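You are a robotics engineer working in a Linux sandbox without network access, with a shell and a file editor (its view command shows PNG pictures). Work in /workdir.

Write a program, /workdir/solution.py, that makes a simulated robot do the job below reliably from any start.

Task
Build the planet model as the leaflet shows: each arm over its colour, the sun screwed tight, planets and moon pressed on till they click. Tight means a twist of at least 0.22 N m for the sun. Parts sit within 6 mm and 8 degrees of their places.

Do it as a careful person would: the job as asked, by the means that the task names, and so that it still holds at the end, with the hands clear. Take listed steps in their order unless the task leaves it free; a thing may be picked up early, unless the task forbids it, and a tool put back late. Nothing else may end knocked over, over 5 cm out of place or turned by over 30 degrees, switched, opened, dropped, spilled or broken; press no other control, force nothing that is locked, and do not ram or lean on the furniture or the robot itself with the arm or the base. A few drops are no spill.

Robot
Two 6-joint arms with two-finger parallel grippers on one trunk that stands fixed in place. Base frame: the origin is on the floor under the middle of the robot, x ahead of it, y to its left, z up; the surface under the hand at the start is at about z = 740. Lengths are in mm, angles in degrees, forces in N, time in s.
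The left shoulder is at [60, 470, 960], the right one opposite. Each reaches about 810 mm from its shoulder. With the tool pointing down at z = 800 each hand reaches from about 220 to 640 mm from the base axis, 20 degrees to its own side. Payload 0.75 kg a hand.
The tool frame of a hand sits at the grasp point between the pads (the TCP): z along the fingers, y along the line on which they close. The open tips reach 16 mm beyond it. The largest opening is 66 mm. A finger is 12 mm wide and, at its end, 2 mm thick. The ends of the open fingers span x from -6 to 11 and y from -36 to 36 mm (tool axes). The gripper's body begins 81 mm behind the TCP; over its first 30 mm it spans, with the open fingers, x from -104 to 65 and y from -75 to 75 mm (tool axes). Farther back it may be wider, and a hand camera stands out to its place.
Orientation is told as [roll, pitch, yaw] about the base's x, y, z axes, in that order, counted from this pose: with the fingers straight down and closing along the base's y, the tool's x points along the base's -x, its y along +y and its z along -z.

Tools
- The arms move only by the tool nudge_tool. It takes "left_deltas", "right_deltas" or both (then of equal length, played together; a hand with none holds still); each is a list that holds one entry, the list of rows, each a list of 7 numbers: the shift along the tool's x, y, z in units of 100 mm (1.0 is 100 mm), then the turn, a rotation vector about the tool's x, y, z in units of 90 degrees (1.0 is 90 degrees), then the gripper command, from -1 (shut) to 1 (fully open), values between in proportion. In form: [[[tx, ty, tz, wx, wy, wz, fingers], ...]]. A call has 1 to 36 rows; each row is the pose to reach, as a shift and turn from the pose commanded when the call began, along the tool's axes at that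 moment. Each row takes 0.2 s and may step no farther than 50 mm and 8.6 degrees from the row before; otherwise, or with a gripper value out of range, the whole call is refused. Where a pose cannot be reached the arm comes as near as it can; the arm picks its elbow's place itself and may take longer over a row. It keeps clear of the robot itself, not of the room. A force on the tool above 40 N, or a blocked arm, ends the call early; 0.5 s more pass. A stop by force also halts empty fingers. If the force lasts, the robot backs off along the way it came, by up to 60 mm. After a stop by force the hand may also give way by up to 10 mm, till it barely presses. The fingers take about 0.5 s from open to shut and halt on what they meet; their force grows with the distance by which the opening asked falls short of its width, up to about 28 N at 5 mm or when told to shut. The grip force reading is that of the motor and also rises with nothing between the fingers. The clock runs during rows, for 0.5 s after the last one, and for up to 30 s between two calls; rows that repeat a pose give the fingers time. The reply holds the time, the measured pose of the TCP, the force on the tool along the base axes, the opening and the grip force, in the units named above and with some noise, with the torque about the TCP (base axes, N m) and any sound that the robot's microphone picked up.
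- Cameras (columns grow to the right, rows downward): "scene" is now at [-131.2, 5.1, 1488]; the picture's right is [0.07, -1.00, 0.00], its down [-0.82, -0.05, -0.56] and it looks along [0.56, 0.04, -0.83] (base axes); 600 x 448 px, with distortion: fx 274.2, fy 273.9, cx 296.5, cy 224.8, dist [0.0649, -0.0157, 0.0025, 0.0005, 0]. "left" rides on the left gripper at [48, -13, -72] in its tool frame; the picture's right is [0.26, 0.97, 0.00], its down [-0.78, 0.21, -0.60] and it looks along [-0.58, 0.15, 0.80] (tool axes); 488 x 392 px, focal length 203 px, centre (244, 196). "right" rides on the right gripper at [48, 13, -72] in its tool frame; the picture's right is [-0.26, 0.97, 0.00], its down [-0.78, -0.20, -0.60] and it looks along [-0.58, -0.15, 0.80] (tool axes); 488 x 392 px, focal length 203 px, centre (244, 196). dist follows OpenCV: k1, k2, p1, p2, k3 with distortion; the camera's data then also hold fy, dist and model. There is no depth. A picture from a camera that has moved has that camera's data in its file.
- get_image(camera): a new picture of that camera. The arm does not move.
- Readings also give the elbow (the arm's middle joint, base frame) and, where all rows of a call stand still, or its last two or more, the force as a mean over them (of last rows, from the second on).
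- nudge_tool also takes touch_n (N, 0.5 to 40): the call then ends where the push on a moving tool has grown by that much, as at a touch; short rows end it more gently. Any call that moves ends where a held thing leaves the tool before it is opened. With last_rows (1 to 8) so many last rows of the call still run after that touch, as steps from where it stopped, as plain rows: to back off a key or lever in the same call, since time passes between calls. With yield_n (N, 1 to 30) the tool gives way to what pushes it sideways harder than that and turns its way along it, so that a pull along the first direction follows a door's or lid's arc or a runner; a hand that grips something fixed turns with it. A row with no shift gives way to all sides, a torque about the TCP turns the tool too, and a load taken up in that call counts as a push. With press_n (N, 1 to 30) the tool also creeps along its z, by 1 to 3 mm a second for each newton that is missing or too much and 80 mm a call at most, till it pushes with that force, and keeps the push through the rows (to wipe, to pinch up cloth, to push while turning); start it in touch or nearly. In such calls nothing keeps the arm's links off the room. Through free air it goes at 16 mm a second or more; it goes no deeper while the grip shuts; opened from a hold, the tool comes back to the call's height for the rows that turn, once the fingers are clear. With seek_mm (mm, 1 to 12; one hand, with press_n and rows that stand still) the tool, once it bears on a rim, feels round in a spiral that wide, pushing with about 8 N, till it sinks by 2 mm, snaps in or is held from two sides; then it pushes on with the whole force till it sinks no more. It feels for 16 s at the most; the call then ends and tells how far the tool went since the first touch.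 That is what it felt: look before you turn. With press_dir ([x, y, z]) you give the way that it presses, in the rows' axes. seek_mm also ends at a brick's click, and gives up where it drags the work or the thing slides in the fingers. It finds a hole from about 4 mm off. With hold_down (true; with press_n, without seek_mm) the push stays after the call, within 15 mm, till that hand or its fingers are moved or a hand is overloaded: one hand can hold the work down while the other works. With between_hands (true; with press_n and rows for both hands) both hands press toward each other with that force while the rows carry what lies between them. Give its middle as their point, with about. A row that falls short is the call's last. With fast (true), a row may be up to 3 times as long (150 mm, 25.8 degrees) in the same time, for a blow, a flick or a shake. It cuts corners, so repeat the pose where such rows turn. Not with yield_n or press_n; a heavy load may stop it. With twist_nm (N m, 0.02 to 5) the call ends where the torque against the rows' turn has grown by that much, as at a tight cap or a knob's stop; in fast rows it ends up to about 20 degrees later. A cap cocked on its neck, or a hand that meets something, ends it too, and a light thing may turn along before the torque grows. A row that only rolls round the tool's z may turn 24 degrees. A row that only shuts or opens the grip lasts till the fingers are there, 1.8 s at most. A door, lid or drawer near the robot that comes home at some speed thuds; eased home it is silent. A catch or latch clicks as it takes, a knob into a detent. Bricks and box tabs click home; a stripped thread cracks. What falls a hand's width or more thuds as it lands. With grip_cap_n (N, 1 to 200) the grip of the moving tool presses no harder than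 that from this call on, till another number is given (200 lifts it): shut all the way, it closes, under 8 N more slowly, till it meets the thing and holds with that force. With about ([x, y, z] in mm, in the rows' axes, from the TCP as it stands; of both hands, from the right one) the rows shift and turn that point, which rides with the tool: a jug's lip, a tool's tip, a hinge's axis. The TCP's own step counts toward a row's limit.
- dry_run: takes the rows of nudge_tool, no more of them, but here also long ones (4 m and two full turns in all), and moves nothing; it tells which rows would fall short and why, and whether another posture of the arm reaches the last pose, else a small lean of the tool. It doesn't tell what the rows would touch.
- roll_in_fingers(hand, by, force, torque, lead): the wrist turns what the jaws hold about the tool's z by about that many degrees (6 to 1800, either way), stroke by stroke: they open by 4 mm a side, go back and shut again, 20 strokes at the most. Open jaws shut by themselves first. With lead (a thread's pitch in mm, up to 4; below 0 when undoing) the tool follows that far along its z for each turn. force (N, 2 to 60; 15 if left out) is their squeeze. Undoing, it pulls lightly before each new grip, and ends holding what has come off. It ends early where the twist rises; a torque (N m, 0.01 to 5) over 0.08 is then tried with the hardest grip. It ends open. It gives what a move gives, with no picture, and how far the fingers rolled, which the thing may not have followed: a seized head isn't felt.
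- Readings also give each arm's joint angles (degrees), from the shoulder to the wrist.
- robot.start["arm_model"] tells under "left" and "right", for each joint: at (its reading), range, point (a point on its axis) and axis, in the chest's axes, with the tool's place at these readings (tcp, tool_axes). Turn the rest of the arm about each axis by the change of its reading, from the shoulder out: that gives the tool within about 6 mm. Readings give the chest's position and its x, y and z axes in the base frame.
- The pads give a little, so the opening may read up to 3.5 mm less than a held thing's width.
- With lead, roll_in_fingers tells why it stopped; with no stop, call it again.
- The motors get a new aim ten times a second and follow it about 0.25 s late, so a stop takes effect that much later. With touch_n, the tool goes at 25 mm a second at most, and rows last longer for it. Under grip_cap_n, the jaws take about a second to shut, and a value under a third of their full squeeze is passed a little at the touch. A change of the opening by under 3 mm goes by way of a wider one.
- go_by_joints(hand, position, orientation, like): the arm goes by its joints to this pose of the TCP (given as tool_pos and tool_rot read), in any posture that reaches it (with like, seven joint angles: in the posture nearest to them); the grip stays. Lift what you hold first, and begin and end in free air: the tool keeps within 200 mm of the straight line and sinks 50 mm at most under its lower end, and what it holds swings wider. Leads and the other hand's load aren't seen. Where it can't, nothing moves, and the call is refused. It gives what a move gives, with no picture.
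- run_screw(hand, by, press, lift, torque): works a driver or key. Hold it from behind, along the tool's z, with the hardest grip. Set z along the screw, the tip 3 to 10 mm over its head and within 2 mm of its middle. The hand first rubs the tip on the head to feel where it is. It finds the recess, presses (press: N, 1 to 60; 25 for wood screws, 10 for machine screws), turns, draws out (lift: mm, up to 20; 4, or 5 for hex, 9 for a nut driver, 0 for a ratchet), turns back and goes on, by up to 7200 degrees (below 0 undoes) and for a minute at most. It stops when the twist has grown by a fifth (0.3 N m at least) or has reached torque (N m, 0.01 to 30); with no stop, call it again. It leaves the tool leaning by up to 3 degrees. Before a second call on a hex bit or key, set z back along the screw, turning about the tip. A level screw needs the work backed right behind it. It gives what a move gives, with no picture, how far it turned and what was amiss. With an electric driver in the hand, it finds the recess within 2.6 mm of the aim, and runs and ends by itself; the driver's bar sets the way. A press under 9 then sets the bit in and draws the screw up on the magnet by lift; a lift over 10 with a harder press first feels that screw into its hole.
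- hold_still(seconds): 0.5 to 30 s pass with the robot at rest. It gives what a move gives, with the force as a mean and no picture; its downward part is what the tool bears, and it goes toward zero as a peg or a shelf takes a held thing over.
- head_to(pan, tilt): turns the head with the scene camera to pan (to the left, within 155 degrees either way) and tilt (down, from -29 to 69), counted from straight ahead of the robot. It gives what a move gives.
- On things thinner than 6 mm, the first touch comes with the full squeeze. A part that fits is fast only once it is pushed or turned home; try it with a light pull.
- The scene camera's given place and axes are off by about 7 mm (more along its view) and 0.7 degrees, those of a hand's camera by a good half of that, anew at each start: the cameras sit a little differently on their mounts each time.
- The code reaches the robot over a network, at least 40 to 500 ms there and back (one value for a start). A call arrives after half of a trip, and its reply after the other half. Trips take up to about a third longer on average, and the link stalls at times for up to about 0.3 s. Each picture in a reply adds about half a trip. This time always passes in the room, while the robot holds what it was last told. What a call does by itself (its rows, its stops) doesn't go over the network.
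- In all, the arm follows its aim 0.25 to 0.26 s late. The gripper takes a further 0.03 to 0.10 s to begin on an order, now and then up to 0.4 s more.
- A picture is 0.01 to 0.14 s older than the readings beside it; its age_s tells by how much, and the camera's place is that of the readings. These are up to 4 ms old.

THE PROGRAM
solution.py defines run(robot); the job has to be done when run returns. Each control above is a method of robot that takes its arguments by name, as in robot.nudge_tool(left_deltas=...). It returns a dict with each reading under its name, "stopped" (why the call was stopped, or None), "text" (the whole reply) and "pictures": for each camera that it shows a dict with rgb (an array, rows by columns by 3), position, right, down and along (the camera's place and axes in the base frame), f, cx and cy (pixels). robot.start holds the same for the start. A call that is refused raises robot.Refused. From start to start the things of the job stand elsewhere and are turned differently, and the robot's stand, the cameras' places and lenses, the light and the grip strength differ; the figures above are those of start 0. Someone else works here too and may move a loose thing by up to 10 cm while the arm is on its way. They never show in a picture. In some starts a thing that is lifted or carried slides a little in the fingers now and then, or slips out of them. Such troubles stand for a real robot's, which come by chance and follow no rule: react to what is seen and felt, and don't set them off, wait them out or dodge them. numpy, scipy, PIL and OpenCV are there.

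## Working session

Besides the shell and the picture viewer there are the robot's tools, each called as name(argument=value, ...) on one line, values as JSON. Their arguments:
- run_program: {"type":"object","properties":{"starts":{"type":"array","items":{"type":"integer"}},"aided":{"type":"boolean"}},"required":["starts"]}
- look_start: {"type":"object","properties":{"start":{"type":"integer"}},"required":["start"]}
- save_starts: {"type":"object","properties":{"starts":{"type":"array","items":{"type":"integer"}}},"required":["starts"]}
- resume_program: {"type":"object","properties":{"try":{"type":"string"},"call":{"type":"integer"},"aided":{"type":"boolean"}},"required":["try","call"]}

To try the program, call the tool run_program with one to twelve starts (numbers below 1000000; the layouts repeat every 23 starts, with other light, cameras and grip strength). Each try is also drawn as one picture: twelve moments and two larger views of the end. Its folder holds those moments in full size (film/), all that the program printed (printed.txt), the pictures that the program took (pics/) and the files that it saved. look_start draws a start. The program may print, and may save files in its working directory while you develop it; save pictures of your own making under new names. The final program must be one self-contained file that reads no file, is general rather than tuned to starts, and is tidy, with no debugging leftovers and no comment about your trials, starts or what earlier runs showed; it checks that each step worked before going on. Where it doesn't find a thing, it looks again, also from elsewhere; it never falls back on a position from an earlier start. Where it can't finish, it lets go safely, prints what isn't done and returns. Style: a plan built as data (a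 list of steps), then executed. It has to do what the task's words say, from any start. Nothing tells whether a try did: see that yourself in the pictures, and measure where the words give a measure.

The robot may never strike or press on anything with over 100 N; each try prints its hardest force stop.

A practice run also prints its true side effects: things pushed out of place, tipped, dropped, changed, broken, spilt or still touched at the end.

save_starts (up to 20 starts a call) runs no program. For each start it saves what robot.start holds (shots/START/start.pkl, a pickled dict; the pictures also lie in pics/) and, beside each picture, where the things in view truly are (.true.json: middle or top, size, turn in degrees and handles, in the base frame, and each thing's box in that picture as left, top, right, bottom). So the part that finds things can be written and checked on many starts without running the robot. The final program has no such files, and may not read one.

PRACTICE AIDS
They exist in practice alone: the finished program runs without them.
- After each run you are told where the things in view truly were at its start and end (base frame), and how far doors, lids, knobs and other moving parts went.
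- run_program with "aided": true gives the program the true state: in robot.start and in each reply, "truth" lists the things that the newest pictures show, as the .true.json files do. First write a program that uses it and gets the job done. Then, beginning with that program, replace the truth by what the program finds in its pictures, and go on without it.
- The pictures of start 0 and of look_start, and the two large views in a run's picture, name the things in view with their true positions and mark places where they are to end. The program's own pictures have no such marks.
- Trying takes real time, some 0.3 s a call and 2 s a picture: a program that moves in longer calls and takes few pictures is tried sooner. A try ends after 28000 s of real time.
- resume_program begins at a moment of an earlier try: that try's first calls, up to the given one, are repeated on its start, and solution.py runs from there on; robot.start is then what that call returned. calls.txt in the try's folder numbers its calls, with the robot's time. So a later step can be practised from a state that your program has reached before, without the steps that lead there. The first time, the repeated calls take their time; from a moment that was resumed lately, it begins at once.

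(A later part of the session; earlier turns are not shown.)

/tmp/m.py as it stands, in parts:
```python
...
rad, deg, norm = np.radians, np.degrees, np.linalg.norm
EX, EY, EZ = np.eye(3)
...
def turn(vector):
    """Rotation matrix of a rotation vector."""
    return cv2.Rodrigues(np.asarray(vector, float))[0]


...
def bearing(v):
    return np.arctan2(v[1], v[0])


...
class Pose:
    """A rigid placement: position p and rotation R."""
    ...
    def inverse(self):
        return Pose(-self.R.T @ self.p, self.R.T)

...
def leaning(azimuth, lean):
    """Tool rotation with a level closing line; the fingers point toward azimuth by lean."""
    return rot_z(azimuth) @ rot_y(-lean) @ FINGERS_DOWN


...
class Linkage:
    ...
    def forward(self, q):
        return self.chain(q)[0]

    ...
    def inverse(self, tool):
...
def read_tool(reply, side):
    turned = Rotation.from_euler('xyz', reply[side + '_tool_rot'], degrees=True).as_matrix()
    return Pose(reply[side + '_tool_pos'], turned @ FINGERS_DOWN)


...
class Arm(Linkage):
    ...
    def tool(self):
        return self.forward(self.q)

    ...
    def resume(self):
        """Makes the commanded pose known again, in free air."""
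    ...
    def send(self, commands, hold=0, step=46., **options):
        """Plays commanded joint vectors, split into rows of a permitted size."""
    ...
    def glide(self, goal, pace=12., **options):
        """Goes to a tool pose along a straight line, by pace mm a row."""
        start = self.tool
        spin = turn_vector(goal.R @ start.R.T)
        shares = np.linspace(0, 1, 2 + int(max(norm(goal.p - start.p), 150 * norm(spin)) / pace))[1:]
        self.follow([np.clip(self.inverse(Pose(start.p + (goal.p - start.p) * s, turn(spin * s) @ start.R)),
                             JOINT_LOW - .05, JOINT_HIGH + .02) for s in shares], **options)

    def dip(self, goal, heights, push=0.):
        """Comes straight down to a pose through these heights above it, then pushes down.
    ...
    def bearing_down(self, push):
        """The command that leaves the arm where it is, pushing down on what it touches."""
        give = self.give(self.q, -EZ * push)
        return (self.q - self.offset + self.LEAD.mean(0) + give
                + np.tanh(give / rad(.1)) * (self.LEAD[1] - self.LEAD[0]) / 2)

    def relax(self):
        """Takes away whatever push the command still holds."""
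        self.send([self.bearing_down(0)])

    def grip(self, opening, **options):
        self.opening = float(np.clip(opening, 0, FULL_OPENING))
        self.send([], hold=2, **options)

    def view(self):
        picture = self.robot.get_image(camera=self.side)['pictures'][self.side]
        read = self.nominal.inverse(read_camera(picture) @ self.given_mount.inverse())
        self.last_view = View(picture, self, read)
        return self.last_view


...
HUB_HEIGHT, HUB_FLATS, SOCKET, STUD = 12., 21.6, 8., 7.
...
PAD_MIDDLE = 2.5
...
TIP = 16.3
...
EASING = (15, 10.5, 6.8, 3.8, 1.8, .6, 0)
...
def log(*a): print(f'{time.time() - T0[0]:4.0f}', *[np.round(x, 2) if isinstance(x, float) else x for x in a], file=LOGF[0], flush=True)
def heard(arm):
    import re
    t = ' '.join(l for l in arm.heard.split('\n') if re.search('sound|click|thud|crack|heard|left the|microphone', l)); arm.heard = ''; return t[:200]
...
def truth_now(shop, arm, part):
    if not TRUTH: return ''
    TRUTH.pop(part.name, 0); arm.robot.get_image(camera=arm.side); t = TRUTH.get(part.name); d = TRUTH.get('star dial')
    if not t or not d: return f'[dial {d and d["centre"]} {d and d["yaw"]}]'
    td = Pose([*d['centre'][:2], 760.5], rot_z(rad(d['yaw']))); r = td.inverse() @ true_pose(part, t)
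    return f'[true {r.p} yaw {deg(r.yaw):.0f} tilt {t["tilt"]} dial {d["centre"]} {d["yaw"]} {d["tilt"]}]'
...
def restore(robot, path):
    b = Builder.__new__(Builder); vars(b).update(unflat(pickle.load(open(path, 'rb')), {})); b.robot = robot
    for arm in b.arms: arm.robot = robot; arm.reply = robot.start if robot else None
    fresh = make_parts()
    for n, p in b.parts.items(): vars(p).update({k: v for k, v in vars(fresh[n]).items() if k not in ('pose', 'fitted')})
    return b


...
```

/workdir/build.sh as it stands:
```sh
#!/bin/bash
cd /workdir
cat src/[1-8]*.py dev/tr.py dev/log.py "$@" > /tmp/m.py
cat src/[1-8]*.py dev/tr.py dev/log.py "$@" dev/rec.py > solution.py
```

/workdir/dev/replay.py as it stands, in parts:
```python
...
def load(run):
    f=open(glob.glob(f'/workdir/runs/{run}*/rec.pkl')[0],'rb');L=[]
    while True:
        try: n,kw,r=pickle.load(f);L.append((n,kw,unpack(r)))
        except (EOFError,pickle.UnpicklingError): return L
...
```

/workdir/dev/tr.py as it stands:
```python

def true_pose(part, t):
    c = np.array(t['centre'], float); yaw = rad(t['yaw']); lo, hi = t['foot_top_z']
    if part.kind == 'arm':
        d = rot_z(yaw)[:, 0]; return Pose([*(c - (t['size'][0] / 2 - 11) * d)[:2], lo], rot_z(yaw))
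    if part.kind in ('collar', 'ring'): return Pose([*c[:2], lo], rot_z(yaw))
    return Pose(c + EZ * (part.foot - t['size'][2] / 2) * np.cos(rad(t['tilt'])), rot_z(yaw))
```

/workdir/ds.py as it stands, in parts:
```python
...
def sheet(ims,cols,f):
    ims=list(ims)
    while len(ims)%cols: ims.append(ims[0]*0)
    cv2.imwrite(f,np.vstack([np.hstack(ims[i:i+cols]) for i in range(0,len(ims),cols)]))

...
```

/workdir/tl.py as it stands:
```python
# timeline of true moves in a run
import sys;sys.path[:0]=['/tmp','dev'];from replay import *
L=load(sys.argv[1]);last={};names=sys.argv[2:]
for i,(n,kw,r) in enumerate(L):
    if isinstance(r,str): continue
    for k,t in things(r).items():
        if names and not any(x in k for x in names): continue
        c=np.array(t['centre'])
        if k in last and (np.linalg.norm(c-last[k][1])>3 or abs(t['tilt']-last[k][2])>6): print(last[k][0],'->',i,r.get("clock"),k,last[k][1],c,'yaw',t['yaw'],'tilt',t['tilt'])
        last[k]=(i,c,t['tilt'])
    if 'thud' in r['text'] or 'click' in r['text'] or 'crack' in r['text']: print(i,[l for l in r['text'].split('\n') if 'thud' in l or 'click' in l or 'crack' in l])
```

```bash
cd /workdir; cat runs/024_start25/log.txt | cut -c1-330; python3 tl.py 024_start25
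```

```text
   0 plan green planet right 1.7 [ 45.  34. 103.  16.  31. -46.] [57. 23. 91.  2. 52. -7.] lean 15
   9   seen [-1.3  1.   0.4] [-101.8    0.3] 0.7 [err [-0.5  0.3 -1.3] tilt 0]
  11    dip [2.6 2.3 7.5]
  13    dip [-1.   0.2  1.3]
  15   grip 18.3 [ 3.  -0.3  6.9]
  20   held [1.  0.1 0.1] [-1.4  1.6 -0. ] 0.68
  26   held [0.9 0.1 0.5] [-1.3  1.1 -0. ] 0.68
  26 CHECKPOINT green planet call 13
  30 free [-1.2  0.5 -8. ] [0.3 1.8 6.6]
  35 free [ 0.3 -0.7 11.6] [0.7 0.6 1.6]
  44 peck 5 [-5.5  2.2 -3. ] [1.1 1.5 8.6] 18.3  [true [ 63.7  -7.3 130.5] yaw 58 tilt 1 dial [323.0, 15.0, 802.0] -87.0 0]
  54 peck 3.5 [-2.5  3.6  3.6] [ 1.2  2.2 13.1] 18.3  [true [ 62.9  -4.3 137.5] yaw 58 tilt 3 dial [323.0, 15.0, 802.0] -87.0 0]
  65 peck 2.5 [-0.8  3.8  3.2] [ 2.1  2.4 11.8] 18.3  [true [ 63.   -2.3 137.5] yaw 58 tilt 8 dial [323.0, 15.0, 802.0] -87.0 0]
  75 peck 1.5 [ 0.7  0.6 -0.6] [3.4 3.4 2. ] 18.2  [true [ 66.   -1.5 133.5] yaw 58 tilt 5 dial [323.0, 15.0, 802.0] -87.0 0]
  83 peck 0 [-0.3 -1.1 -2.3] [0.3 1.6 3.7] 18.2  [true [ 67.   -1.5 131.5] yaw 58 tilt 4 dial [323.0, 15.0, 802.0] -87.0 0]
  88  push 4 [-0.  -1.2 -3.1] [ 3.   3.5 11.5]  [true [ 67.   -1.5 130.5] yaw 58 tilt 4 dial [323.0, 15.0, 802.0] -87.0 0]
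  94  push 6 [-0.  -1.2 -3.1] [ 0.7  1.1 15.6]  [true [ 67.   -1.5 130.5] yaw 58 tilt 4 dial [323.0, 15.0, 802.0] -87.0 0]
 100  push 8 [-0.  -1.3 -3.2] [ 3.4  4.8 16. ]  [true [ 67.   -1.5 130.5] yaw 58 tilt 4 dial [323.0, 15.0, 802.0] -87.0 0]
 105  push 10 [-0.  -1.3 -3.4] [ 2.4  5.  18.9]  [true [ 67.   -1.5 130.5] yaw 58 tilt 4 dial [323.0, 15.0, 802.0] -87.0 0]
 109  push 12 [ -0.8  -2.3 -10.4] [ 3.1  5.5 18.9]  [true [ 67.   -1.5 130.5] yaw 58 tilt 4 dial [323.0, 15.0, 802.0] -87.0 0]
 114  push 14 [ -0.8  -2.3 -10.4] [ 1.7  3.5 21.1]  [true [ 68.   -1.6 130.5] yaw 58 tilt 4 dial [323.0, 15.0, 802.0] -87.0 0]
 118  push 16 [ -0.8  -2.4 -10.6] [ 0.8  4.  23.3]  [true [ 67.   -1.5 130.5] yaw 58 tilt 4 dial [323.0, 14.0, 802.0] -87.0 0]
 124  push 18 [ -0.8  -2.4 -10.8] [ 2.6  5.2 26. ]  [true [ 67.   -1.5 130.5] yaw 58 tilt 4 dial [323.0, 14.0, 802.0] -87.0 0]
 129  push 20 [ -0.8  -2.5 -11.8] [ 0.3  4.7 24.4]  [true [ 67.   -1.5 130.5] yaw 58 tilt 5 dial [323.0, 14.0, 802.0] -87.0 0]
 134  push 22 [ -0.9  -2.7 -12.3] [ 3.8  8.6 24.1]  [true [ 67.   -1.5 130.5] yaw 58 tilt 5 dial [323.0, 14.0, 802.0] -87.0 0]
 138  push 24 [ -3.7  -7.8 -31.2] [ 4.7  7.9 16.5]  [true [ 67.   -1.5 130.5] yaw 58 tilt 5 dial [323.0, 14.0, 802.0] -87.0 0]
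 141  push 26 [ -7.1 -14.2 -51.8] [ 5.7  9.  18. ]  [true [ 67.   -2.5 130.5] yaw 58 tilt 4 dial [323.0, 14.0, 802.0] -87.0 0]
 145  push 28 [ -6.9 -14.3 -52. ] [ 4.9  6.6 34. ]  [true [ 67.   -2.5 130.5] yaw 58 tilt 4 dial [323.0, 14.0, 802.0] -87.0 0]
 149  push 30 [ -6.8 -14.3 -52.2] [ 3.7  7.3 36.1]  [true [ 67.   -2.5 130.5] yaw 58 tilt 4 dial [323.0, 14.0, 802.0] -87.0 0]
 160 after [true [ 66.   -1.5 130.5] yaw 58 tilt 0 dial [323.0, 14.0, 802.0] -87.0 0]
 160 plan grey planet right 1.9 [ 36.  59.  52.  14.  61. -59.] [ 62.  45.  52.   8.  71. -33.] lean 15
 168   seen [-0.6 -0.4 -0.9] [0. 0.] 0.54 [err [-0.8 -1.3 -0.3] tilt 0]
 170    dip [2.2 1.7 9.1]
 171    dip [0.2 1.7 3. ]
 173    dip [-0.4  0.3  1.9]
 175    dip [-0.1  2.3  2.9]
 178    dip [-0.6 -0.2  0.3]
 179   grip 13.2 [ 2.9 -0.  10.4]
 183   held [1.2 0.1 0.6] [-1.3 -0.3  0. ] 0.52
 189   held [0. 0. 0.] [0. 0. 0.] 0
 189 CHECKPOINT grey planet call 75
 192 free [-0.4 -0.  -6.7] [5.  9.5 3.9]
 195 free [-0.5  0.1 11.7] [1.8 4.  0.3]
 202 peck 0 [ 0.5 -0.2  5.1] [4.  8.  6.8] 13.2  [true [-51.1  -0.3 137.5] yaw -159 tilt 1 dial [323.0, 14.0, 802.0] -87.0 0]
 205  push 4 [ 0.4 -0.5  4.9] [ 0.7  2.1 17. ]  [true [-51.1  -0.3 137.5] yaw -159 tilt 1 dial [323.0, 14.0, 802.0] -87.0 0]
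 210  push 6 [ 0.3 -0.7  4.8] [ 0.6  1.4 17.8]  [true [-51.1  -0.3 137.5] yaw -159 tilt 0 dial [323.0, 14.0, 802.0] -87.0 0]
 214  push 8 [-0.1 -1.2  4.2] [-1.1 -0.7 16.7]  [true [-50.1  -0.4 136.5] yaw -159 tilt 1 dial [323.0, 14.0, 802.0] -87.0 0]
 218  push 10 [-3.6 -1.1  1. ] [-0.3  1.7 18.5]  [true [-50.2  -3.4 135.3] yaw -159 tilt 16 dial [323.0, 14.0, 802.0] -87.0 0]
 223  push 12 [-5.6 -1.7  0.5] [-2.9 -3.2 17.1]  [true [-49.4  -5.4 134.3] yaw -159 tilt 17 dial [323.0, 14.0, 802.0] -87.0 0]
 228  push 14 [-8.9 -3.2 -7.2] [-1.2  2.3 21.4]  [true [-47.6  -9.5 123.4] yaw -159 tilt 14 dial [323.0, 14.0, 802.0] -87.0 0]
 233  push 16 [-15.4  -6.8 -27.1] [ 2.5 10.3 19.7]  [true [-44.9 -15.7 108.4] yaw -158 tilt 13 dial [323.0, 14.0, 802.0] -87.0 0]
 238  push 18 [-15.9  -7.3 -27.7] [ 2.2  7.9 28. ]  [true [-43.9 -15.7 107.4] yaw -157 tilt 14 dial [323.0, 14.0, 802.0] -87.0 0]
 243  push 20 [-16.1  -7.2 -28.4] [ 5.1 14.6 35.5]  [true [-43.9 -15.7 107.4] yaw -157 tilt 14 dial [323.0, 14.0, 802.0] -87.0 0]
 247  push 22 [-16.1  -7.5 -29.1] [ 3.7 10.  33.1]  [true [-43.9 -15.7 106.4] yaw -156 tilt 15 dial [323.0, 14.0, 802.0] -87.0 0]
 252  push 24 [-16.2  -8.  -29.7] [ 1.   6.8 31. ]  [true [-42.9 -15.8 106.3] yaw -155 tilt 16 dial [323.0, 14.0, 802.0] -87.0 0]
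 257  push 26 [-16.7  -8.6 -30. ] [ 0.9  6.4 35.6]  [true [-42.9 -15.8 105.3] yaw -154 tilt 16 dial [323.0, 14.0, 802.0] -87.0 0]
 262  push 28 [-16.5  -9.  -31.1] [ 2.4 12.6 37.2]  [true [-41.9 -15.8 104.3] yaw -153 tilt 17 dial [323.0, 14.0, 802.0] -87.0 0]
 267  push 30 [-16.6  -9.8 -31.7] [ 4.3 12.1 34.4]  [true [-41.9 -15.8 104.3] yaw -152 tilt 18 dial [323.0, 14.0, 802.0] -87.0 0]
 275 after [dial [323.0, 14.0, 802.0] -87.0]
 276 plan yellow planet right 1.3 [ 47.  23. 121. -12.  33.  72.] [46. 46. 50.  0. 77. -2.] lean 8
 283   seen [-0.1 -1.   0.1] [0. 0.] 0.91 [err [-0.1 -0.9 -0.9] tilt 0]
 284    dip [ -7.4  32.2 -31.5]
 286    dip [-22.7  22.4 -27.8]
Traceback (most recent call last):
  File "solution.py", line 1662, in run
    try: _run(r)
         ~~~~^^^
  File "solution.py", line 1617, in run
    arm, held, target = b.fetch(part, carrier.pose @ place)
                        ~~~~~~~^^^^^^^^^^^^^^^^^^^^^^^^^^^^
  File "solution.py", line 1506, in fetch
    picked = self.pick(part, lambda arm: [(0, target)], True)
  File "solution.py", line 1341, in pick
    self.reach_down(arm, pose @ hold.tool, (2, .6, 1.5) if part.kind == 'planet' else (1.5, 1.5, 1.5))
    ~~~~~~~~~~~~~~~^^^^^^^^^^^^^^^^^^^^^^^^^^^^^^^^^^^^^^^^^^^^^^^^^^^^^^^^^^^^^^^^^^^^^^^^^^^^^^^^^^^
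  File "solution.py", line 1306, in reach_down
    miss = arm.dip(aim, EASING)
  File "solution.py", line 300, in dip
    self.send([top, top] + [low + above * h / heights[0] for h in heights[1:]]
    ~~~~~~~~~^^^^^^^^^^^^^^^^^^^^^^^^^^^^^^^^^^^^^^^^^^^^^^^^^^^^^^^^^^^^^^^^^
  File "solution.py", line 262, in send
    self.note(self.robot.nudge_tool(**{self.side + '_deltas': [deltas]}, **options))
    ~~~~~~~~~^^^^^^^^^^^^^^^^^^^^^^^^^^^^^^^^^^^^^^^^^^^^^^^^^^^^^^^^^^^^^^^^^^^^^^^
  File "solution.py", line 228, in note
    raise Trouble(f'the {self.side} arm stopped early ({reply["stopped"] or "out of reach"})')
<run_path>.Trouble: the right arm stopped early (stopped in row 7 (right hand): the force on the tool passed its limit at 40 N (the readings are from after the stop); the commanded pose is now the measured one)
 288 real 288 {'nudge_tool': 234, 'get_image': 51} calls 121Traceback (most recent call last):
  File "/workdir/tl.py", line 10, in <module>
    last[k]=(i,c,t['tilt'])
                 ~^^^^^^^^
KeyError: 'tilt'
```

View /workdir/runs/024_start25/film.png

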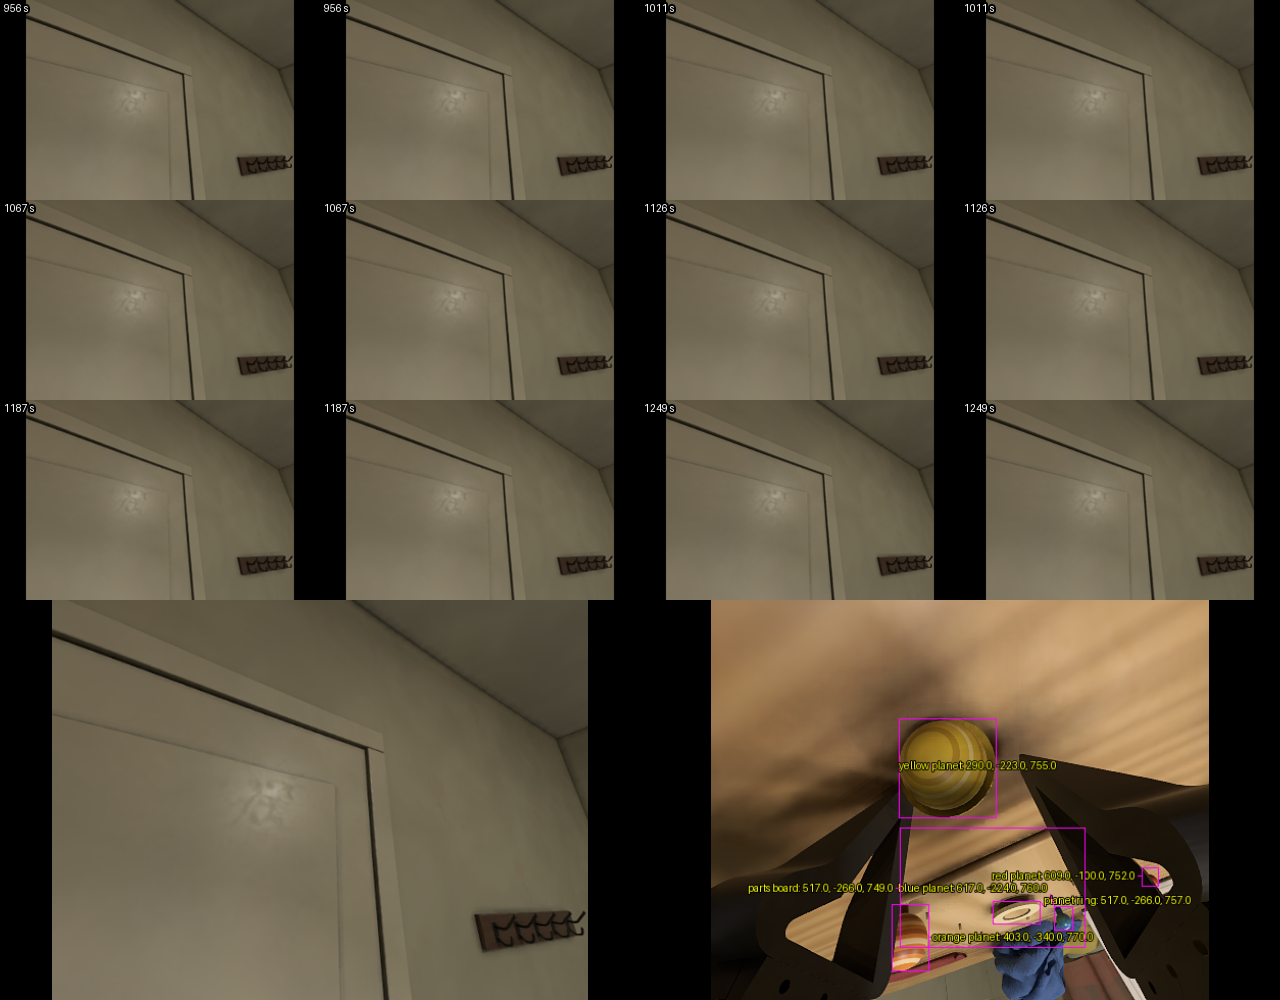

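```bash
cd /workdir; sed -i "s/t\['tilt'\]/t.get('tilt',0)/g" tl.py; cat > t19.py <<'E'
from rp import *
import re
L=load(sys.argv[1]);seen=set()
for i,(n,kw,r) in enumerate(L):
    if isinstance(r,str): print(i,'REFUSED',r);continue
    for l in r['text'].split('\n'):
        k=re.sub(r'[-\d.]+','#',l)
        if k not in seen: seen.add(k);print(i,n,l[:300])
E
python3 t19.py 024_start25
```

```text
0 start clock: 1095.6
0 start left_tool_pos: [299.9, 508.3, 1060.3]
0 start left_tool_rot: [-2.6, -4.6, 11.9]
0 start left_ft_force: [3.5, 0.6, 0.1]
0 start left_torque: [-0.02, -0.16, -0.01]
0 start left_gripper_width: 65.3
0 start left_grasp_force: 0.0
0 start left_joint angles: [-11.1, -25.1, 0.0, 114.6, 2.5, 85.9, 0.5]
0 start left_elbow: [-12.1, 454.8, 1256.7]
0 start right_tool_pos: [296.8, -514.5, 1064.8]
0 start right_tool_rot: [-0.9, -5.9, -10.1]
0 start right_ft_force: [1.2, 0.8, -0.4]
0 start right_torque: [-0.01, -0.03, -0.02]
0 start right_gripper_width: 66.0
0 start right_grasp_force: 0.0
0 start right_joint angles: [-9.9, -26.2, 0.0, 114.7, -1.0, 85.7, 0.3]
0 start right_elbow: [-16.5, -454.2, 1256.1]
0 start left joints allow a turn about the tool's z of: [170.0, -170.0]
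0 start chest position: [0.2, -0.1, 960.1]
0 start chest axes: [[1.0, 0.0, 0.0], [0.0, 1.0, 0.0], [0.0, 0.0, 1.0]]
0 start head pan, tilt: [150.0, -20.1]
1 nudge_tool left_mean force: [2.77, 0.57, 0.77]
1 nudge_tool right_mean force: [-4.08, -4.0, 0.84]
1 nudge_tool right joints allow a turn about the tool's z of: [210.0, -130.0]
2 get_image taken
109 nudge_tool heard: thud
121 nudge_tool stops so far: 1, the hardest at 40 N
121 nudge_tool stopped in row 7 (right hand): the force on the tool passed its limit at 40 N (the readings are from after the stop); the commanded pose is now the measured one
```

```bash
cd /workdir; cat > t20.py <<'E'
from rp import *
L=load(sys.argv[1]);b=restore(None,sys.argv[2]);arm=b.arms[1]
cmd=arm.nominal.forward(arm.command)
for i,(n,kw,r) in enumerate(L):
    if n=='nudge_tool' and 'right_deltas' in kw:
        d=np.array(kw['right_deltas'][0][-1]);cmd=cmd@Pose(d[:3]*100,turn(rad(d[3:6]*90)))
        t=read_tool(r,'right')
        if i>int(sys.argv[3]):print(i,r['clock'],len(kw['right_deltas'][0]),cmd.p,t.p-cmd.p,deg(arm.nominal.inverse(t)-arm.nominal.inverse(cmd)).round(1),r['right_ft_force'],r['right_gripper_width'])
E
python3 t20.py 024_start25 runs/023_start25/ck_70.pkl 98; python3 tl.py 024_start25 | cut -c1-150
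```

```text
100 1222.7 2 [298.99  42.03 827.69] [ 5.01 16.17 46.31] [ 0.2 -3.8 -1.5  0.1 -0.7 -0.6] [1.0, 6.8, 31.0] 13.4
102 1224.0 2 [298.29  40.44 824.24] [ 5.31 17.16 49.46] [ 0.2 -3.9 -1.9  0.2 -0.5 -0.8] [0.9, 6.4, 35.6] 13.4
104 1225.3 2 [297.32  38.81 821.06] [ 6.48 18.49 51.64] [ 0.2 -4.2 -1.9  0.1 -0.8 -0.6] [2.4, 12.6, 37.2] 13.4
106 1226.6 2 [296.84  37.38 817.11] [ 6.86 19.12 55.09] [ 0.3 -4.6 -1.8 -0.2 -0.8 -0.7] [4.3, 12.1, 34.4] 13.4
108 1228.4 2 [304.45  57.9  877.76] [ 3.75  8.7  36.34] [ 0.1 -3.  -0.9 -0.2 -0.7 -0.3] [-0.1, -1.0, -2.2] 13.4
109 1229.6 2 [304.45  57.9  877.76] [ 4.05 10.4  39.94] [ 0.1 -3.3 -0.9 -0.1 -1.2 -0.8] [3.0, 6.3, -0.6] 22.4
110 1231.3 5 [309.79  69.3  949.89] [ 0.31  3.4  39.01] [ 0.2 -4.1  0.9 -0.1 -2.  -0.7] [-0.6, -1.5, -3.0] 22.4
111 1232.8 4 [ 313.33   72.1  1023.19] [-5.43 -2.9  43.11] [ 0.3 -5.7  3.1  0.1 -3.  -0.8] [-1.3, -2.0, -3.4] 22.4
114 1237.7 18 [ 372.65 -201.63  832.64] [11.25 23.83 43.76] [-0.2 -5.1 -1.4  3.9 -2.1 -3.4] [0.6, 1.7, 1.5] 66.2
116 1239.2 2 [ 323.4  -216.95  842.81] [ 9.9  19.15 25.49] [-0.4 -3.1 -1.1  3.1 -2.5 -3. ] [3.4, 2.6, -1.1] 53.8
117 1241.1 6 [ 319.33 -220.6   793.32] [15.87 27.3  38.48] [-0.2 -4.9 -1.5  3.2 -2.3 -3. ] [1.4, 0.5, 1.7] 53.8
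119 1244.0 9 [ 319.21 -222.64  768.23] [16.89 31.74 36.77] [ 0.2 -4.5 -1.9  3.6 -2.2 -3.8] [0.5, 0.4, 0.9] 53.8
120 1246.5 9 [ 308.35 -246.19  739.54] [39.55 42.39 61.56] [-1.  -7.9 -3.   4.1 -2.9 -6.9] [7.6, -7.0, 32.5] 53.2
121 1248.5 9 [ 288.57 -256.94  719.9 ] [17.53 33.84 41.8 ] [ 0.7 -6.9 -0.9  4.3 -1.4 -4.6] [-3.8, -1.6, 9.2] 55.7
8 -> 9 1111.3 green planet [ 369. -121.  754.] [ 367. -126.  758.] yaw -13.0 tilt 2
9 -> 10 1113.2 green planet [ 367. -126.  758.] [ 364. -130.  787.] yaw -13.0 tilt 3
11 -> 12 1116.9 green planet [ 364. -130.  787.] [322. -54. 917.] yaw -29.0 tilt 2
13 -> 14 1119.6 green planet [322. -54. 917.] [324. -51. 894.] yaw -28.0 tilt 1
14 -> 15 1122.2 green planet [324. -51. 894.] [325. -52. 902.] yaw -29.0 tilt 1
15 -> 16 1126.1 green planet [325. -52. 902.] [319. -49. 887.] yaw -29.0 tilt 1
17 -> 18 1130.4 green planet [319. -49. 887.] [322. -48. 894.] yaw -29.0 tilt 3
21 -> 22 1139.0 green planet [324. -48. 894.] [325. -51. 890.] yaw -29.0 tilt 5
70 -> 71 1191.7 grey planet [515. -83. 751.] [511. -89. 752.] yaw 111.0 tilt 3
71 -> 72 1193.5 grey planet [511. -89. 752.] [507. -94. 775.] yaw 112.0 tilt 4
73 -> 74 1198.9 grey planet [507. -94. 775.] [317.  63. 903.] yaw 114.0 tilt 3
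75 -> 76 1201.6 grey planet [317.  63. 903.] [319.  65. 894.] yaw 114.0 tilt 1
76 -> 77 1204.1 grey planet [319.  65. 894.] [319.  65. 901.] yaw 114.0 tilt 2
77 -> 78 1208.0 grey planet [319.  65. 901.] [320.  65. 894.] yaw 114.0 tilt 1
85 -> 86 1213.3 grey planet [320.  64. 893.] [317.  64. 892.] yaw 114.0 tilt 16
89 -> 90 1216.2 grey planet [315.  63. 891.] [312.  62. 885.] yaw 114.0 tilt 14
90 -> 91 None grey planet [312.  62. 885.] [311.  61. 880.] yaw 114.0 tilt 14
91 -> 92 1217.5 grey planet [311.  61. 880.] [305.  58. 865.] yaw 115.0 tilt 13
107 -> 108 1228.4 grey planet [305.  55. 861.] [310.  66. 903.] yaw 121.0 tilt 21
108 -> 109 1229.6 grey planet [310.  66. 903.] [216.  74. 747.] yaw 88.0 tilt 78
109 ['heard: thud']
119 -> 120 1246.5 yellow planet [ 320. -222.  761.] [ 328. -226.  760.] yaw 98.0 tilt 29
120 -> 121 1248.5 yellow planet [ 328. -226.  760.] [ 290. -224.  755.] yaw 131.0 tilt 56
```

```bash
cd /workdir; python3 t20.py 024_start25 runs/023_start25/ck_70.pkl 20 | head -48 | cut -c1-170; python3 - <<'E'
from rp import *
L=load('024_start25')
for i in (96,98,100,108): print(i,[l for l in L[i][2]['text'].split('\n') if not l.startswith(('left','chest','head'))])
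E
```

```text
22 1139.0 17 [325.42 -49.94 897.78] [1.58 1.94 2.22] [-0.  -0.1 -0.3  0.  -0.3  0.1] [3.4, 3.4, 2.0] 18.2
24 1143.3 17 [326.74 -50.62 897.76] [-0.74  0.92  0.54] [ 0.1 -0.  -0.   0.1 -0.  -0.1] [0.3, 1.6, 3.7] 18.2
26 1144.6 2 [323.36 -54.61 885.37] [ 2.94  4.81 12.23] [ 0.  -1.1 -0.5  0.  -0.5  0.1] [3.0, 3.5, 11.5] 18.2
28 1145.9 2 [323.02 -55.96 882.07] [ 3.28  6.16 15.53] [-0.  -1.3 -0.6  0.2 -0.5  0. ] [0.7, 1.1, 15.6] 18.2
30 1147.2 2 [322.48 -57.07 879.55] [ 3.82  7.17 17.95] [ 0.  -1.6 -0.7  0.2 -0.6 -0. ] [3.4, 4.8, 16.0] 18.2
32 1148.5 2 [321.94 -58.21 876.96] [ 4.36  8.31 20.34] [-0.  -1.8 -0.9  0.3 -0.7 -0. ] [2.4, 5.0, 18.9] 18.2
34 1149.8 2 [321.4  -59.25 874.28] [ 4.1   8.35 16.02] [ 0.  -1.2 -1.   0.2 -0.6  0.1] [3.1, 5.5, 18.9] 15.4
36 1151.1 2 [319.91 -61.44 865.11] [ 5.59 10.54 25.19] [-0.  -2.2 -1.1  0.4 -0.7  0. ] [1.7, 3.5, 21.1] 15.4
38 1152.4 2 [319.34 -62.48 862.69] [ 6.16 11.48 27.41] [-0.  -2.4 -1.2  0.4 -0.8 -0. ] [0.8, 4.0, 23.3] 15.4
40 1153.7 2 [318.75 -63.64 860.08] [ 6.75 12.64 29.82] [-0.  -2.6 -1.3  0.5 -0.9 -0.1] [2.6, 5.2, 26.0] 15.3
42 1154.9 2 [318.14 -64.7  857.48] [ 7.36 13.6  31.42] [-0.  -2.8 -1.3  0.5 -1.  -0. ] [0.3, 4.7, 24.4] 15.1
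44 1156.2 2 [317.48 -65.92 854.11] [ 7.92 14.62 34.29] [-0.  -3.  -1.5  0.4 -0.9 -0.2] [3.8, 8.6, 24.1] 15.0
46 1157.5 2 [316.74 -67.19 851.29] [ 5.96 10.89 18.21] [-0.1 -1.4 -1.2  0.5 -0.8 -0.1] [4.7, 7.9, 16.5] 11.2
48 1158.8 2 [313.04 -73.76 831.6 ] [ 6.26 11.06 17.4 ] [-0.  -1.4 -1.1  0.3 -0.8 -0.1] [5.7, 9.0, 18.0] 6.8
50 1160.1 2 [308.6  -81.69 810.73] [10.9  18.89 38.07] [-0.  -3.6 -1.7  0.4 -0.8 -0.1] [4.9, 6.6, 34.0] 6.8
52 1161.4 2 [308.08 -82.9  808.41] [11.52 20.1  40.19] [-0.  -3.8 -1.8  0.4 -0.8 -0. ] [3.7, 7.3, 36.1] 6.6
54 1162.7 2 [320.78 -61.09 853.3 ] [-1.58 -1.81 -4.9 ] [ 0.   0.4  0.3  0.  -0.   0. ] [-3.1, -2.3, 2.5] 6.6
55 1164.8 2 [320.78 -61.09 853.3 ] [-1.48 -1.51 -4.9 ] [ 0.   0.4  0.3  0.  -0.1  0. ] [0.1, 1.3, 0.5] 15.7
56 1166.3 4 [322.29 -58.69 877.13] [ -4.69  -7.31 -27.63] [-0.   2.7  1.   0.1 -0.5 -0.1] [-0.6, 0.3, -3.3] 15.7
57 1167.7 4 [320.68 -63.38 904.2 ] [ -3.68  -5.22 -25.6 ] [-0.   2.6  0.7  0.2 -0.2 -0. ] [-1.6, -1.5, -3.6] 15.7
60 1171.2 11 [464.5  -62.62 823.47] [-0.6  -1.58 -1.77] [ 0.   0.1  0.1 -0.3  0.2  0.4] [1.9, 1.4, 1.5] 65.8
62 1174.4 11 [513.27 -79.18 822.97] [-3.87 -5.92 -9.97] [-0.2 -0.2  2.1 -0.1 -0.9 -0.1] [-7.8, -6.8, 0.9] 28.8
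63 1176.1 5 [515.77 -77.67 788.3 ] [-1.07 -2.63 -6.  ] [-0.1  0.6 -0.1 -0.1  0.3  0.3] [-0.4, -0.7, 1.2] 28.8
65 1178.9 9 [513.64 -84.26 757.24] [-0.74 -0.04 -0.64] [ 0.1  0.4 -0.7 -0.5  0.8  0.2] [0.5, 0.4, 14.0] 27.8
66 1181.6 10 [515.5  -81.96 766.31] [-2.6  -0.34 -3.61] [ 0.3  0.2  0.2 -0.5  0.1  0. ] [0.4, -0.1, 2.3] 28.7
67 1184.0 9 [516.75 -81.79 768.41] [-2.45  0.09 -4.61] [ 0.2  0.4  0.1 -0.3 -0.1  0.1] [1.8, 2.2, 2.5] 28.7
68 1186.5 9 [516.92 -81.98 769.36] [-4.62 -0.02 -6.56] [ 0.4  0.5  0.2 -0.4  0.2  0.4] [-4.1, -3.0, 1.7] 28.7
69 1189.0 9 [517.88 -82.01 770.51] [-3.08  0.51 -5.11] [ 0.3  0.5 -0.1 -0.3  0.2  0.2] [3.1, 3.0, 1.8] 28.7
70 1190.2 2 [517.88 -82.01 770.51] [-3.48  0.21 -5.31] [ 0.3  0.5 -0.1 -0.3  0.3  0.2] [-4.1, -2.7, 2.6] 13.2
71 1191.7 4 [522.36 -81.23 799.09] [-11.26  -5.77 -33.49] [ 0.2  2.8  0.7  0.   0.  -0.1] [-1.1, -0.6, -2.6] 13.2
72 1193.5 6 [517.87 -86.19 821.33] [-10.27  -5.61 -32.73] [ 0.2  2.8  0.7 -0.   0.1 -0.3] [-1.3, 0.3, -3.0] 13.2
74 1198.9 22 [317.73  67.72 930.09] [  0.37  -3.02 -12.29] [-0.1  1.   0.3 -0.1  0.2  0.3] [0.8, 2.7, 0.7] 13.2
76 1201.6 9 [321.74  67.19 930.65] [ -2.14  -1.09 -22.05] [ 0.2  2.2 -0.2 -0.3  0.3  0.2] [5.0, 9.5, 3.9] 13.2
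77 1204.1 9 [322.14  67.06 937.33] [ -2.54  -0.86 -22.33] [ 0.3  2.4 -0.5 -0.3  0.6  0.1] [1.8, 4.0, 0.3] 13.2
78 1208.0 16 [322.45  66.07 920.38] [ -1.95  -0.17 -11.98] [ 0.2  1.   0.3 -0.1 -0.3  0.2] [4.0, 8.0, 6.8] 13.2
80 1209.3 2 [319.68  61.09 892.22] [ 0.72  4.51 15.98] [ 0.  -1.3 -0.4  0.4 -0.4 -0. ] [0.7, 2.1, 17.0] 13.2
82 1210.6 2 [319.25  59.56 888.53] [ 1.05  5.84 19.57] [-0.  -1.5 -0.5  0.6 -0.5 -0. ] [0.6, 1.4, 17.8] 13.2
84 1212.0 2 [318.82  58.28 885.01] [ 1.08  6.62 22.49] [ 0.  -1.7 -0.8  0.6 -0.4  0. ] [-1.1, -0.7, 16.7] 13.2
86 1213.3 2 [318.1   56.75 881.08] [-1.7   8.25 23.22] [ 0.4 -1.7 -1.   0.4 -0.2  0.2] [-0.3, 1.7, 18.5] 13.4
88 1214.8 2 [314.28  55.77 874.71] [ 0.22  8.63 29.09] [ 0.2 -2.3 -0.9  0.6 -0.4 -0.1] [-2.9, -3.2, 17.1] 13.5
90 1216.2 2 [312.08  54.16 871.05] [-0.88  8.74 25.15] [ 0.2 -1.8 -1.1  0.8 -0.2 -0. ] [-1.2, 2.3, 21.4] 13.4
92 1217.5 2 [308.38  51.39 860.63] [-3.68  7.91 15.67] [ 0.5 -1.5 -0.1  0.5 -0.8 -0.3] [2.5, 10.3, 19.7] 13.4
94 1218.8 2 [301.17  45.96 838.61] [ 3.03 12.94 37.19] [ 0.2 -3.1 -1.1  0.4 -0.8 -0.7] [2.2, 7.9, 28.0] 13.4
96 1220.1 2 [300.2   44.45 835.08] [ 3.9  14.55 40.02] [ 0.2 -3.2 -1.4  0.4 -0.7 -0.5] [5.1, 14.6, 35.5] 13.4
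98 1221.4 2 [299.58  43.42 831.3 ] [ 4.52 15.28 43.2 ] [ 0.2 -3.5 -1.5  0.1 -0.7 -0.6] [3.7, 10.0, 33.1] 13.4
100 1222.7 2 [298.99  42.03 827.69] [ 5.01 16.17 46.31] [ 0.2 -3.8 -1.5  0.1 -0.7 -0.6] [1.0, 6.8, 31.0] 13.4
102 1224.0 2 [298.29  40.44 824.24] [ 5.31 17.16 49.46] [ 0.2 -3.9 -1.9  0.2 -0.5 -0.8] [0.9, 6.4, 35.6] 13.4
104 1225.3 2 [297.32  38.81 821.06] [ 6.48 18.49 51.64] [ 0.2 -4.2 -1.9  0.1 -0.8 -0.6] [2.4, 12.6, 37.2] 13.4
96 ['clock: 1220.1', 'right_tool_pos: [304.1, 59.0, 875.1]', 'right_tool_rot: [0.4, -8.4, 96.5]', 'right_ft_force: [5.1, 14.6, 35.5]', 'right_torque: [-1.06, -0.47, 0.1]', 'right_gripper_width: 13.4', 'right_grasp_force: 31.0', 'right_joint angles: [63.5, 47.8, 0.0, 50.9, 5.1, 74.6, -34.1]', 'right_elbow: [177.0, -233.4, 1114.6]', "right joints allow a turn about the tool's z of: [200.0, -140.0]"]
98 ['clock: 1221.4', 'right_tool_pos: [304.1, 58.7, 874.5]', 'right_tool_rot: [-0.4, -7.9, 97.6]', 'right_ft_force: [3.7, 10.0, 33.1]', 'right_torque: [-0.89, -0.38, 0.21]', 'right_gripper_width: 13.4', 'right_grasp_force: 30.8', 'right_joint angles: [63.8, 47.7, 0.0, 51.0, 4.1, 74.6, -34.6]', 'right_elbow: [174.7, -232.6, 1114.6]', "right joints allow a turn about the tool's z of: [210.0, -140.0]"]
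100 ['clock: 1222.7', 'right_tool_pos: [304.0, 58.2, 874.0]', 'right_tool_rot: [-1.1, -7.4, 98.7]', 'right_ft_force: [1.0, 6.8, 31.0]', 'right_torque: [-0.8, -0.48, 0.16]', 'right_gripper_width: 13.4', 'right_grasp_force: 31.5', 'right_joint angles: [64.1, 47.8, 0.0, 51.0, 3.4, 74.6, -35.3]', 'right_elbow: [177.5, -231.9, 1117.2]', "right joints allow a turn about the tool's z of: [210.0, -140.0]"]
108 ['clock: 1228.4', 'right_tool_pos: [308.2, 66.6, 914.1]', 'right_tool_rot: [-6.5, -9.6, 103.0]', 'right_ft_force: [-0.1, -1.0, -2.2]', 'right_torque: [-0.02, 0.02, -0.03]', 'right_gripper_width: 13.4', 'right_grasp_force: 31.0', 'right_joint angles: [65.0, 44.3, 0.0, 50.2, 0.7, 74.0, -37.7]', 'right_elbow: [167.6, -243.0, 1133.6]', "right joints allow a turn about the tool's z of: [210.0, -130.0]"]
```

```bash
cd /workdir; cat > dev/t_pl2.py <<'E'


def run(robot):
    b = restore(robot, '/workdir/runs/024_start25/ck_13.pkl')
    arm = b.arms[1]; arm.opening = 16; arm.resume()
    part, carrier = b.parts['green planet'], b.parts['green arm']
    part.pose, part.fitted = carrier.pose @ Pose([66, -1.5, 65 - STUD + part.foot - 1.2]), True
    arm.glide(arm.tool + EZ * 50, hold=2); arm.view(); log('now', truth_now(b, arm, part))
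    arm.grip(7)
    R = leaning(bearing(part.pose.p - arm.base.p), 0)
    goal = Pose(part.pose.p + EZ * 9.4 - R @ [PAD_MIDDLE, 0, TIP], R)
    arm.glide(goal + EZ * 20)
    fix = np.zeros(3)
    for _ in range(2):
        fix -= arm.dip(goal + EZ * 10 + fix, EASING) + fix; log('free', arm.tool.p - goal.p, arm.force)
    arm.dip(goal + fix, [19, 14, 11, 9, 7.8, 6.6, 5.4, 4.2, 3, 1.8, .6, 0], 3); arm.view()
    log('peck', arm.tool.p - goal.p, arm.force, arm.width, heard(arm))
    for f in range(4, 27, 2):
        arm.send([arm.bearing_down(f)], hold=3)
        t = heard(arm)
        log(' push', f, arm.tool.p - goal.p, arm.force, arm.reply.get('right_mean force'), arm.width, t, truth_now(b, arm, part))
        if 'click' in t or arm.tool.p[2] < goal.p[2] - 8: break
    arm.relax(); arm.glide(arm.tool + EZ * 50); arm.grip(66); arm.view()
    log('after', truth_now(b, arm, part))
E
./build.sh dev/t_pl2.py; sed -n '604,608p' runs/024_start25/calls.txt; python3 - <<'E'
from rp import *
L=load('024_start25');print(L[58][2]['truth'][:20] and [t for t in L[58][2]['truth'] if 'green' in t['name'] or 'dial' in t['name']]);print(L[57][2].keys())
E
```

```text
604 1164.8 s nudge_tool
605 1166.3 s nudge_tool
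606 1167.7 s nudge_tool
607 1167.9 s get_image
608 1168.1 s get_image
[{'name': 'star dial', 'centre': [323.0, 14.0, 802.0], 'size': [200.0, 200.0, 124.0], 'yaw': -87.0, 'tilt': 0, 'foot_top_z': [740.0, 864.0]}, {'name': 'green arm', 'centre': [324.0, -16.0, 848.0], 'size': [83.0, 25.0, 65.0], 'yaw': -89.0, 'tilt': 0, 'foot_top_z': [816.0, 881.0]}, {'name': 'green planet', 'centre': [325.0, -52.0, 887.0], 'size': [20.0, 20.0, 28.0], 'yaw': -29.0, 'tilt': 0, 'foot_top_z': [874.0, 901.0]}]
dict_keys(['stopped', 'text', 'clock', 'left_tool_pos', 'left_tool_rot', 'left_ft_force', 'left_torque', 'left_gripper_width', 'left_grasp_force', 'left_joint angles', 'left_elbow', 'right_tool_pos', 'right_tool_rot', 'right_ft_force', 'right_torque', 'right_gripper_width', 'right_grasp_force', 'right_joint angles', 'right_elbow', "right joints allow a turn about the tool's z of", 'chest position', 'chest axes', 'head pan, tilt', 'truth', 'pictures'])
```

resume_program(try="024_start25", call=606, aided=true)

```text
start 25: the program ran to its end; ended at 1188 s after 17 calls; force stops 1, the hardest at 40 N; side effects: none; picture: runs/025_start25/film.png
truly, at the start (base frame, mm): star dial middle [567.0, 46.0, 802.0], turned -88.0 degrees; yellow arm middle [513.0, 370.0, 799.0], turned 0.0 degrees; orange arm middle [314.0, -14.0, 785.0], turned -68.0 degrees; red arm middle [501.0, 233.0, 791.0], turned -36.0 degrees; blue arm middle [352.0, 307.0, 780.0], turned -130.0 degrees; green arm middle [466.0, 410.0, 778.0], turned 0.0 degrees; grey arm middle [611.0, 290.0, 774.0], turned -121.0 degrees; planet ring middle [517.0, -266.0, 757.0], turned -91.0 degrees; brass collar middle [416.0, 474.0, 747.0], turned 147.0 degrees; yellow planet middle [320.0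, -222.0, 761.0], turned 102.0 degrees; orange planet middle [403.0, -340.0, 770.0], turned 99.0 degrees; red planet middle [609.0, -100.0, 752.0], turned -154.0 degrees; blue planet middle [617.0, -224.0, 760.0], turned 2.0 degrees; white moon middle [444.0, -96.0, 750.0], turned -16.0 degrees; green planet middle [436.0, -58.0, 754.0], turned 89.0 degrees; grey planet middle [517.0, -83.0, 751.0], turned 109.0 degrees
truly, at the end (base frame, mm): star dial middle [325.0, 14.0, 802.0], turned -87.0 degrees; yellow arm middle [394.0, -22.0, 821.0], turned -27.0 degrees; orange arm middle [269.0, 42.0, 825.0], turned 153.0 degrees; red arm middle [367.0, 41.0, 837.0], turned 33.0 degrees; blue arm middle [280.0, -15.0, 844.0], turned -148.0 degrees; green arm middle [326.0, -17.0, 848.0], turned -89.0 degrees; grey arm middle [325.0, 36.0, 855.0], turned 91.0 degrees; planet ring middle [517.0, -266.0, 757.0], turned -91.0 degrees; brass collar middle [325.0, 14.0, 847.0], turned 139.0 degrees; yellow planet middle [320.0, -222.0, 761.0], turned 102.0 degrees; red planet middle [609.0, -100.0, 752.0], turned -154.0 degrees; blue planet middle [617.0, -224.0, 760.0], turned 2.0 degrees; white moon middle [444.0, -96.0, 750.0], turned -16.0 degrees; green planet middle [252.0, -38.0, 769.0], turned 8.0 degrees; grey planet middle [517.0, -83.0, 751.0], turned 109.0 degrees; sun middle [325.0, 14.0, 887.0], turned -157.0 degrees
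```

```bash
cd /workdir; cat runs/025_start25/log.txt | cut -c1-250; python3 tl.py 025_start25 | cut -c1-150; python3 - <<'E'
from rp import *
L=load('025_start25')
for i,(n,kw,r) in enumerate(L): print(i,n,r.get('clock'),r.get('right_tool_pos'),r.get('right_ft_force'),r['stopped'])
sheet([r['pictures']['right']['rgb'][...,::-1] for n,kw,r in L if n=='get_image'][:6],3,'v/a.png')
E
```

```text
   7 now [true [ 65.2   2.6 222.5] yaw 59 tilt 4 dial [325.0, 14.0, 802.0] -87.0 0]
  16 free [-0.4 -0.4 -1.2] [-0.2  1.1  1.8]
  20 free [-0.3 -0.6  7.8] [1.6 3.2 2. ]
  27 peck [-0.3 -0.8 -1.2] [1.5 2.2 2.7] 16.2 
  30  push 4 [ -2.   -2.9 -15. ] [0.9 0.6 2.3] [0.95, 1.01, 2.06] 16.2  [true [ 63.9  -4.3 140.3] yaw 53 tilt 20 dial [325.0, 14.0, 802.0] -87.0 0]
  37 after [true [ 48.1 -75.6   9.7] yaw 95 tilt 72 dial [325.0, 14.0, 802.0] -87.0 0]
  37 real 37 {'go_by_joints': 1, 'nudge_tool': 30, 'get_image': 6} calls 17
4 -> 5 1171.3 green planet [331. -51. 979.] [332. -51. 982.] yaw -28.0 tilt 3
5 -> 6 1173.0 green planet [332. -51. 982.] [326. -49. 923.] yaw -34.0 tilt 18
6 -> 7 1175.5 green planet [326. -49. 923.] [325. -47. 911.] yaw -34.0 tilt 18
7 -> 8 1178.1 green planet [325. -47. 911.] [326. -48. 920.] yaw -34.0 tilt 18
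8 -> 9 1182.0 green planet [326. -48. 920.] [326. -48. 911.] yaw -34.0 tilt 18
10 -> 11 1183.7 green planet [326. -48. 911.] [324. -50. 897.] yaw -34.0 tilt 20
13 -> 14 1186.5 green planet [323. -50. 896.] [322. -52. 935.] yaw -34.0 tilt 21
14 -> 15 1187.9 green planet [322. -52. 935.] [253. -38. 769.] yaw 8.0 tilt 72
0 start 1166.6 [326.6, -52.0, 943.2] [0.5, 0.6, -3.7] None
1 go_by_joints 1167.5 [328.8, -51.2, 944.2] [-0.4, 0.1, -2.2] None
2 nudge_tool 1169.6 [331.2, -53.0, 984.0] [0.0, -0.1, -3.5] None
3 get_image None None None None
4 get_image None None None None
5 nudge_tool 1171.3 [331.5, -53.0, 986.6] [-0.4, 0.1, -2.2] None
6 nudge_tool 1173.0 [326.5, -50.2, 928.7] [-4.8, -6.2, -1.3] None
7 nudge_tool 1175.5 [325.9, -48.5, 917.0] [-0.2, 1.1, 1.8] None
8 nudge_tool 1178.1 [326.1, -48.8, 926.0] [1.6, 3.2, 2.0] None
9 nudge_tool 1182.0 [326.0, -48.9, 917.0] [1.5, 2.2, 2.7] None
10 get_image None None None None
11 nudge_tool 1183.7 [324.3, -51.0, 903.2] [0.9, 0.6, 2.3] None
12 get_image None None None None
13 nudge_tool 1184.8 [324.0, -51.1, 902.2] [-1.3, -4.1, 0.0] None
14 nudge_tool 1186.5 [322.5, -53.6, 940.6] [-0.2, -0.4, -4.2] None
15 nudge_tool 1187.9 [322.4, -53.2, 941.6] [1.6, 1.4, -2.2] None
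16 get_image None None None None
17 get_image None None None None
```

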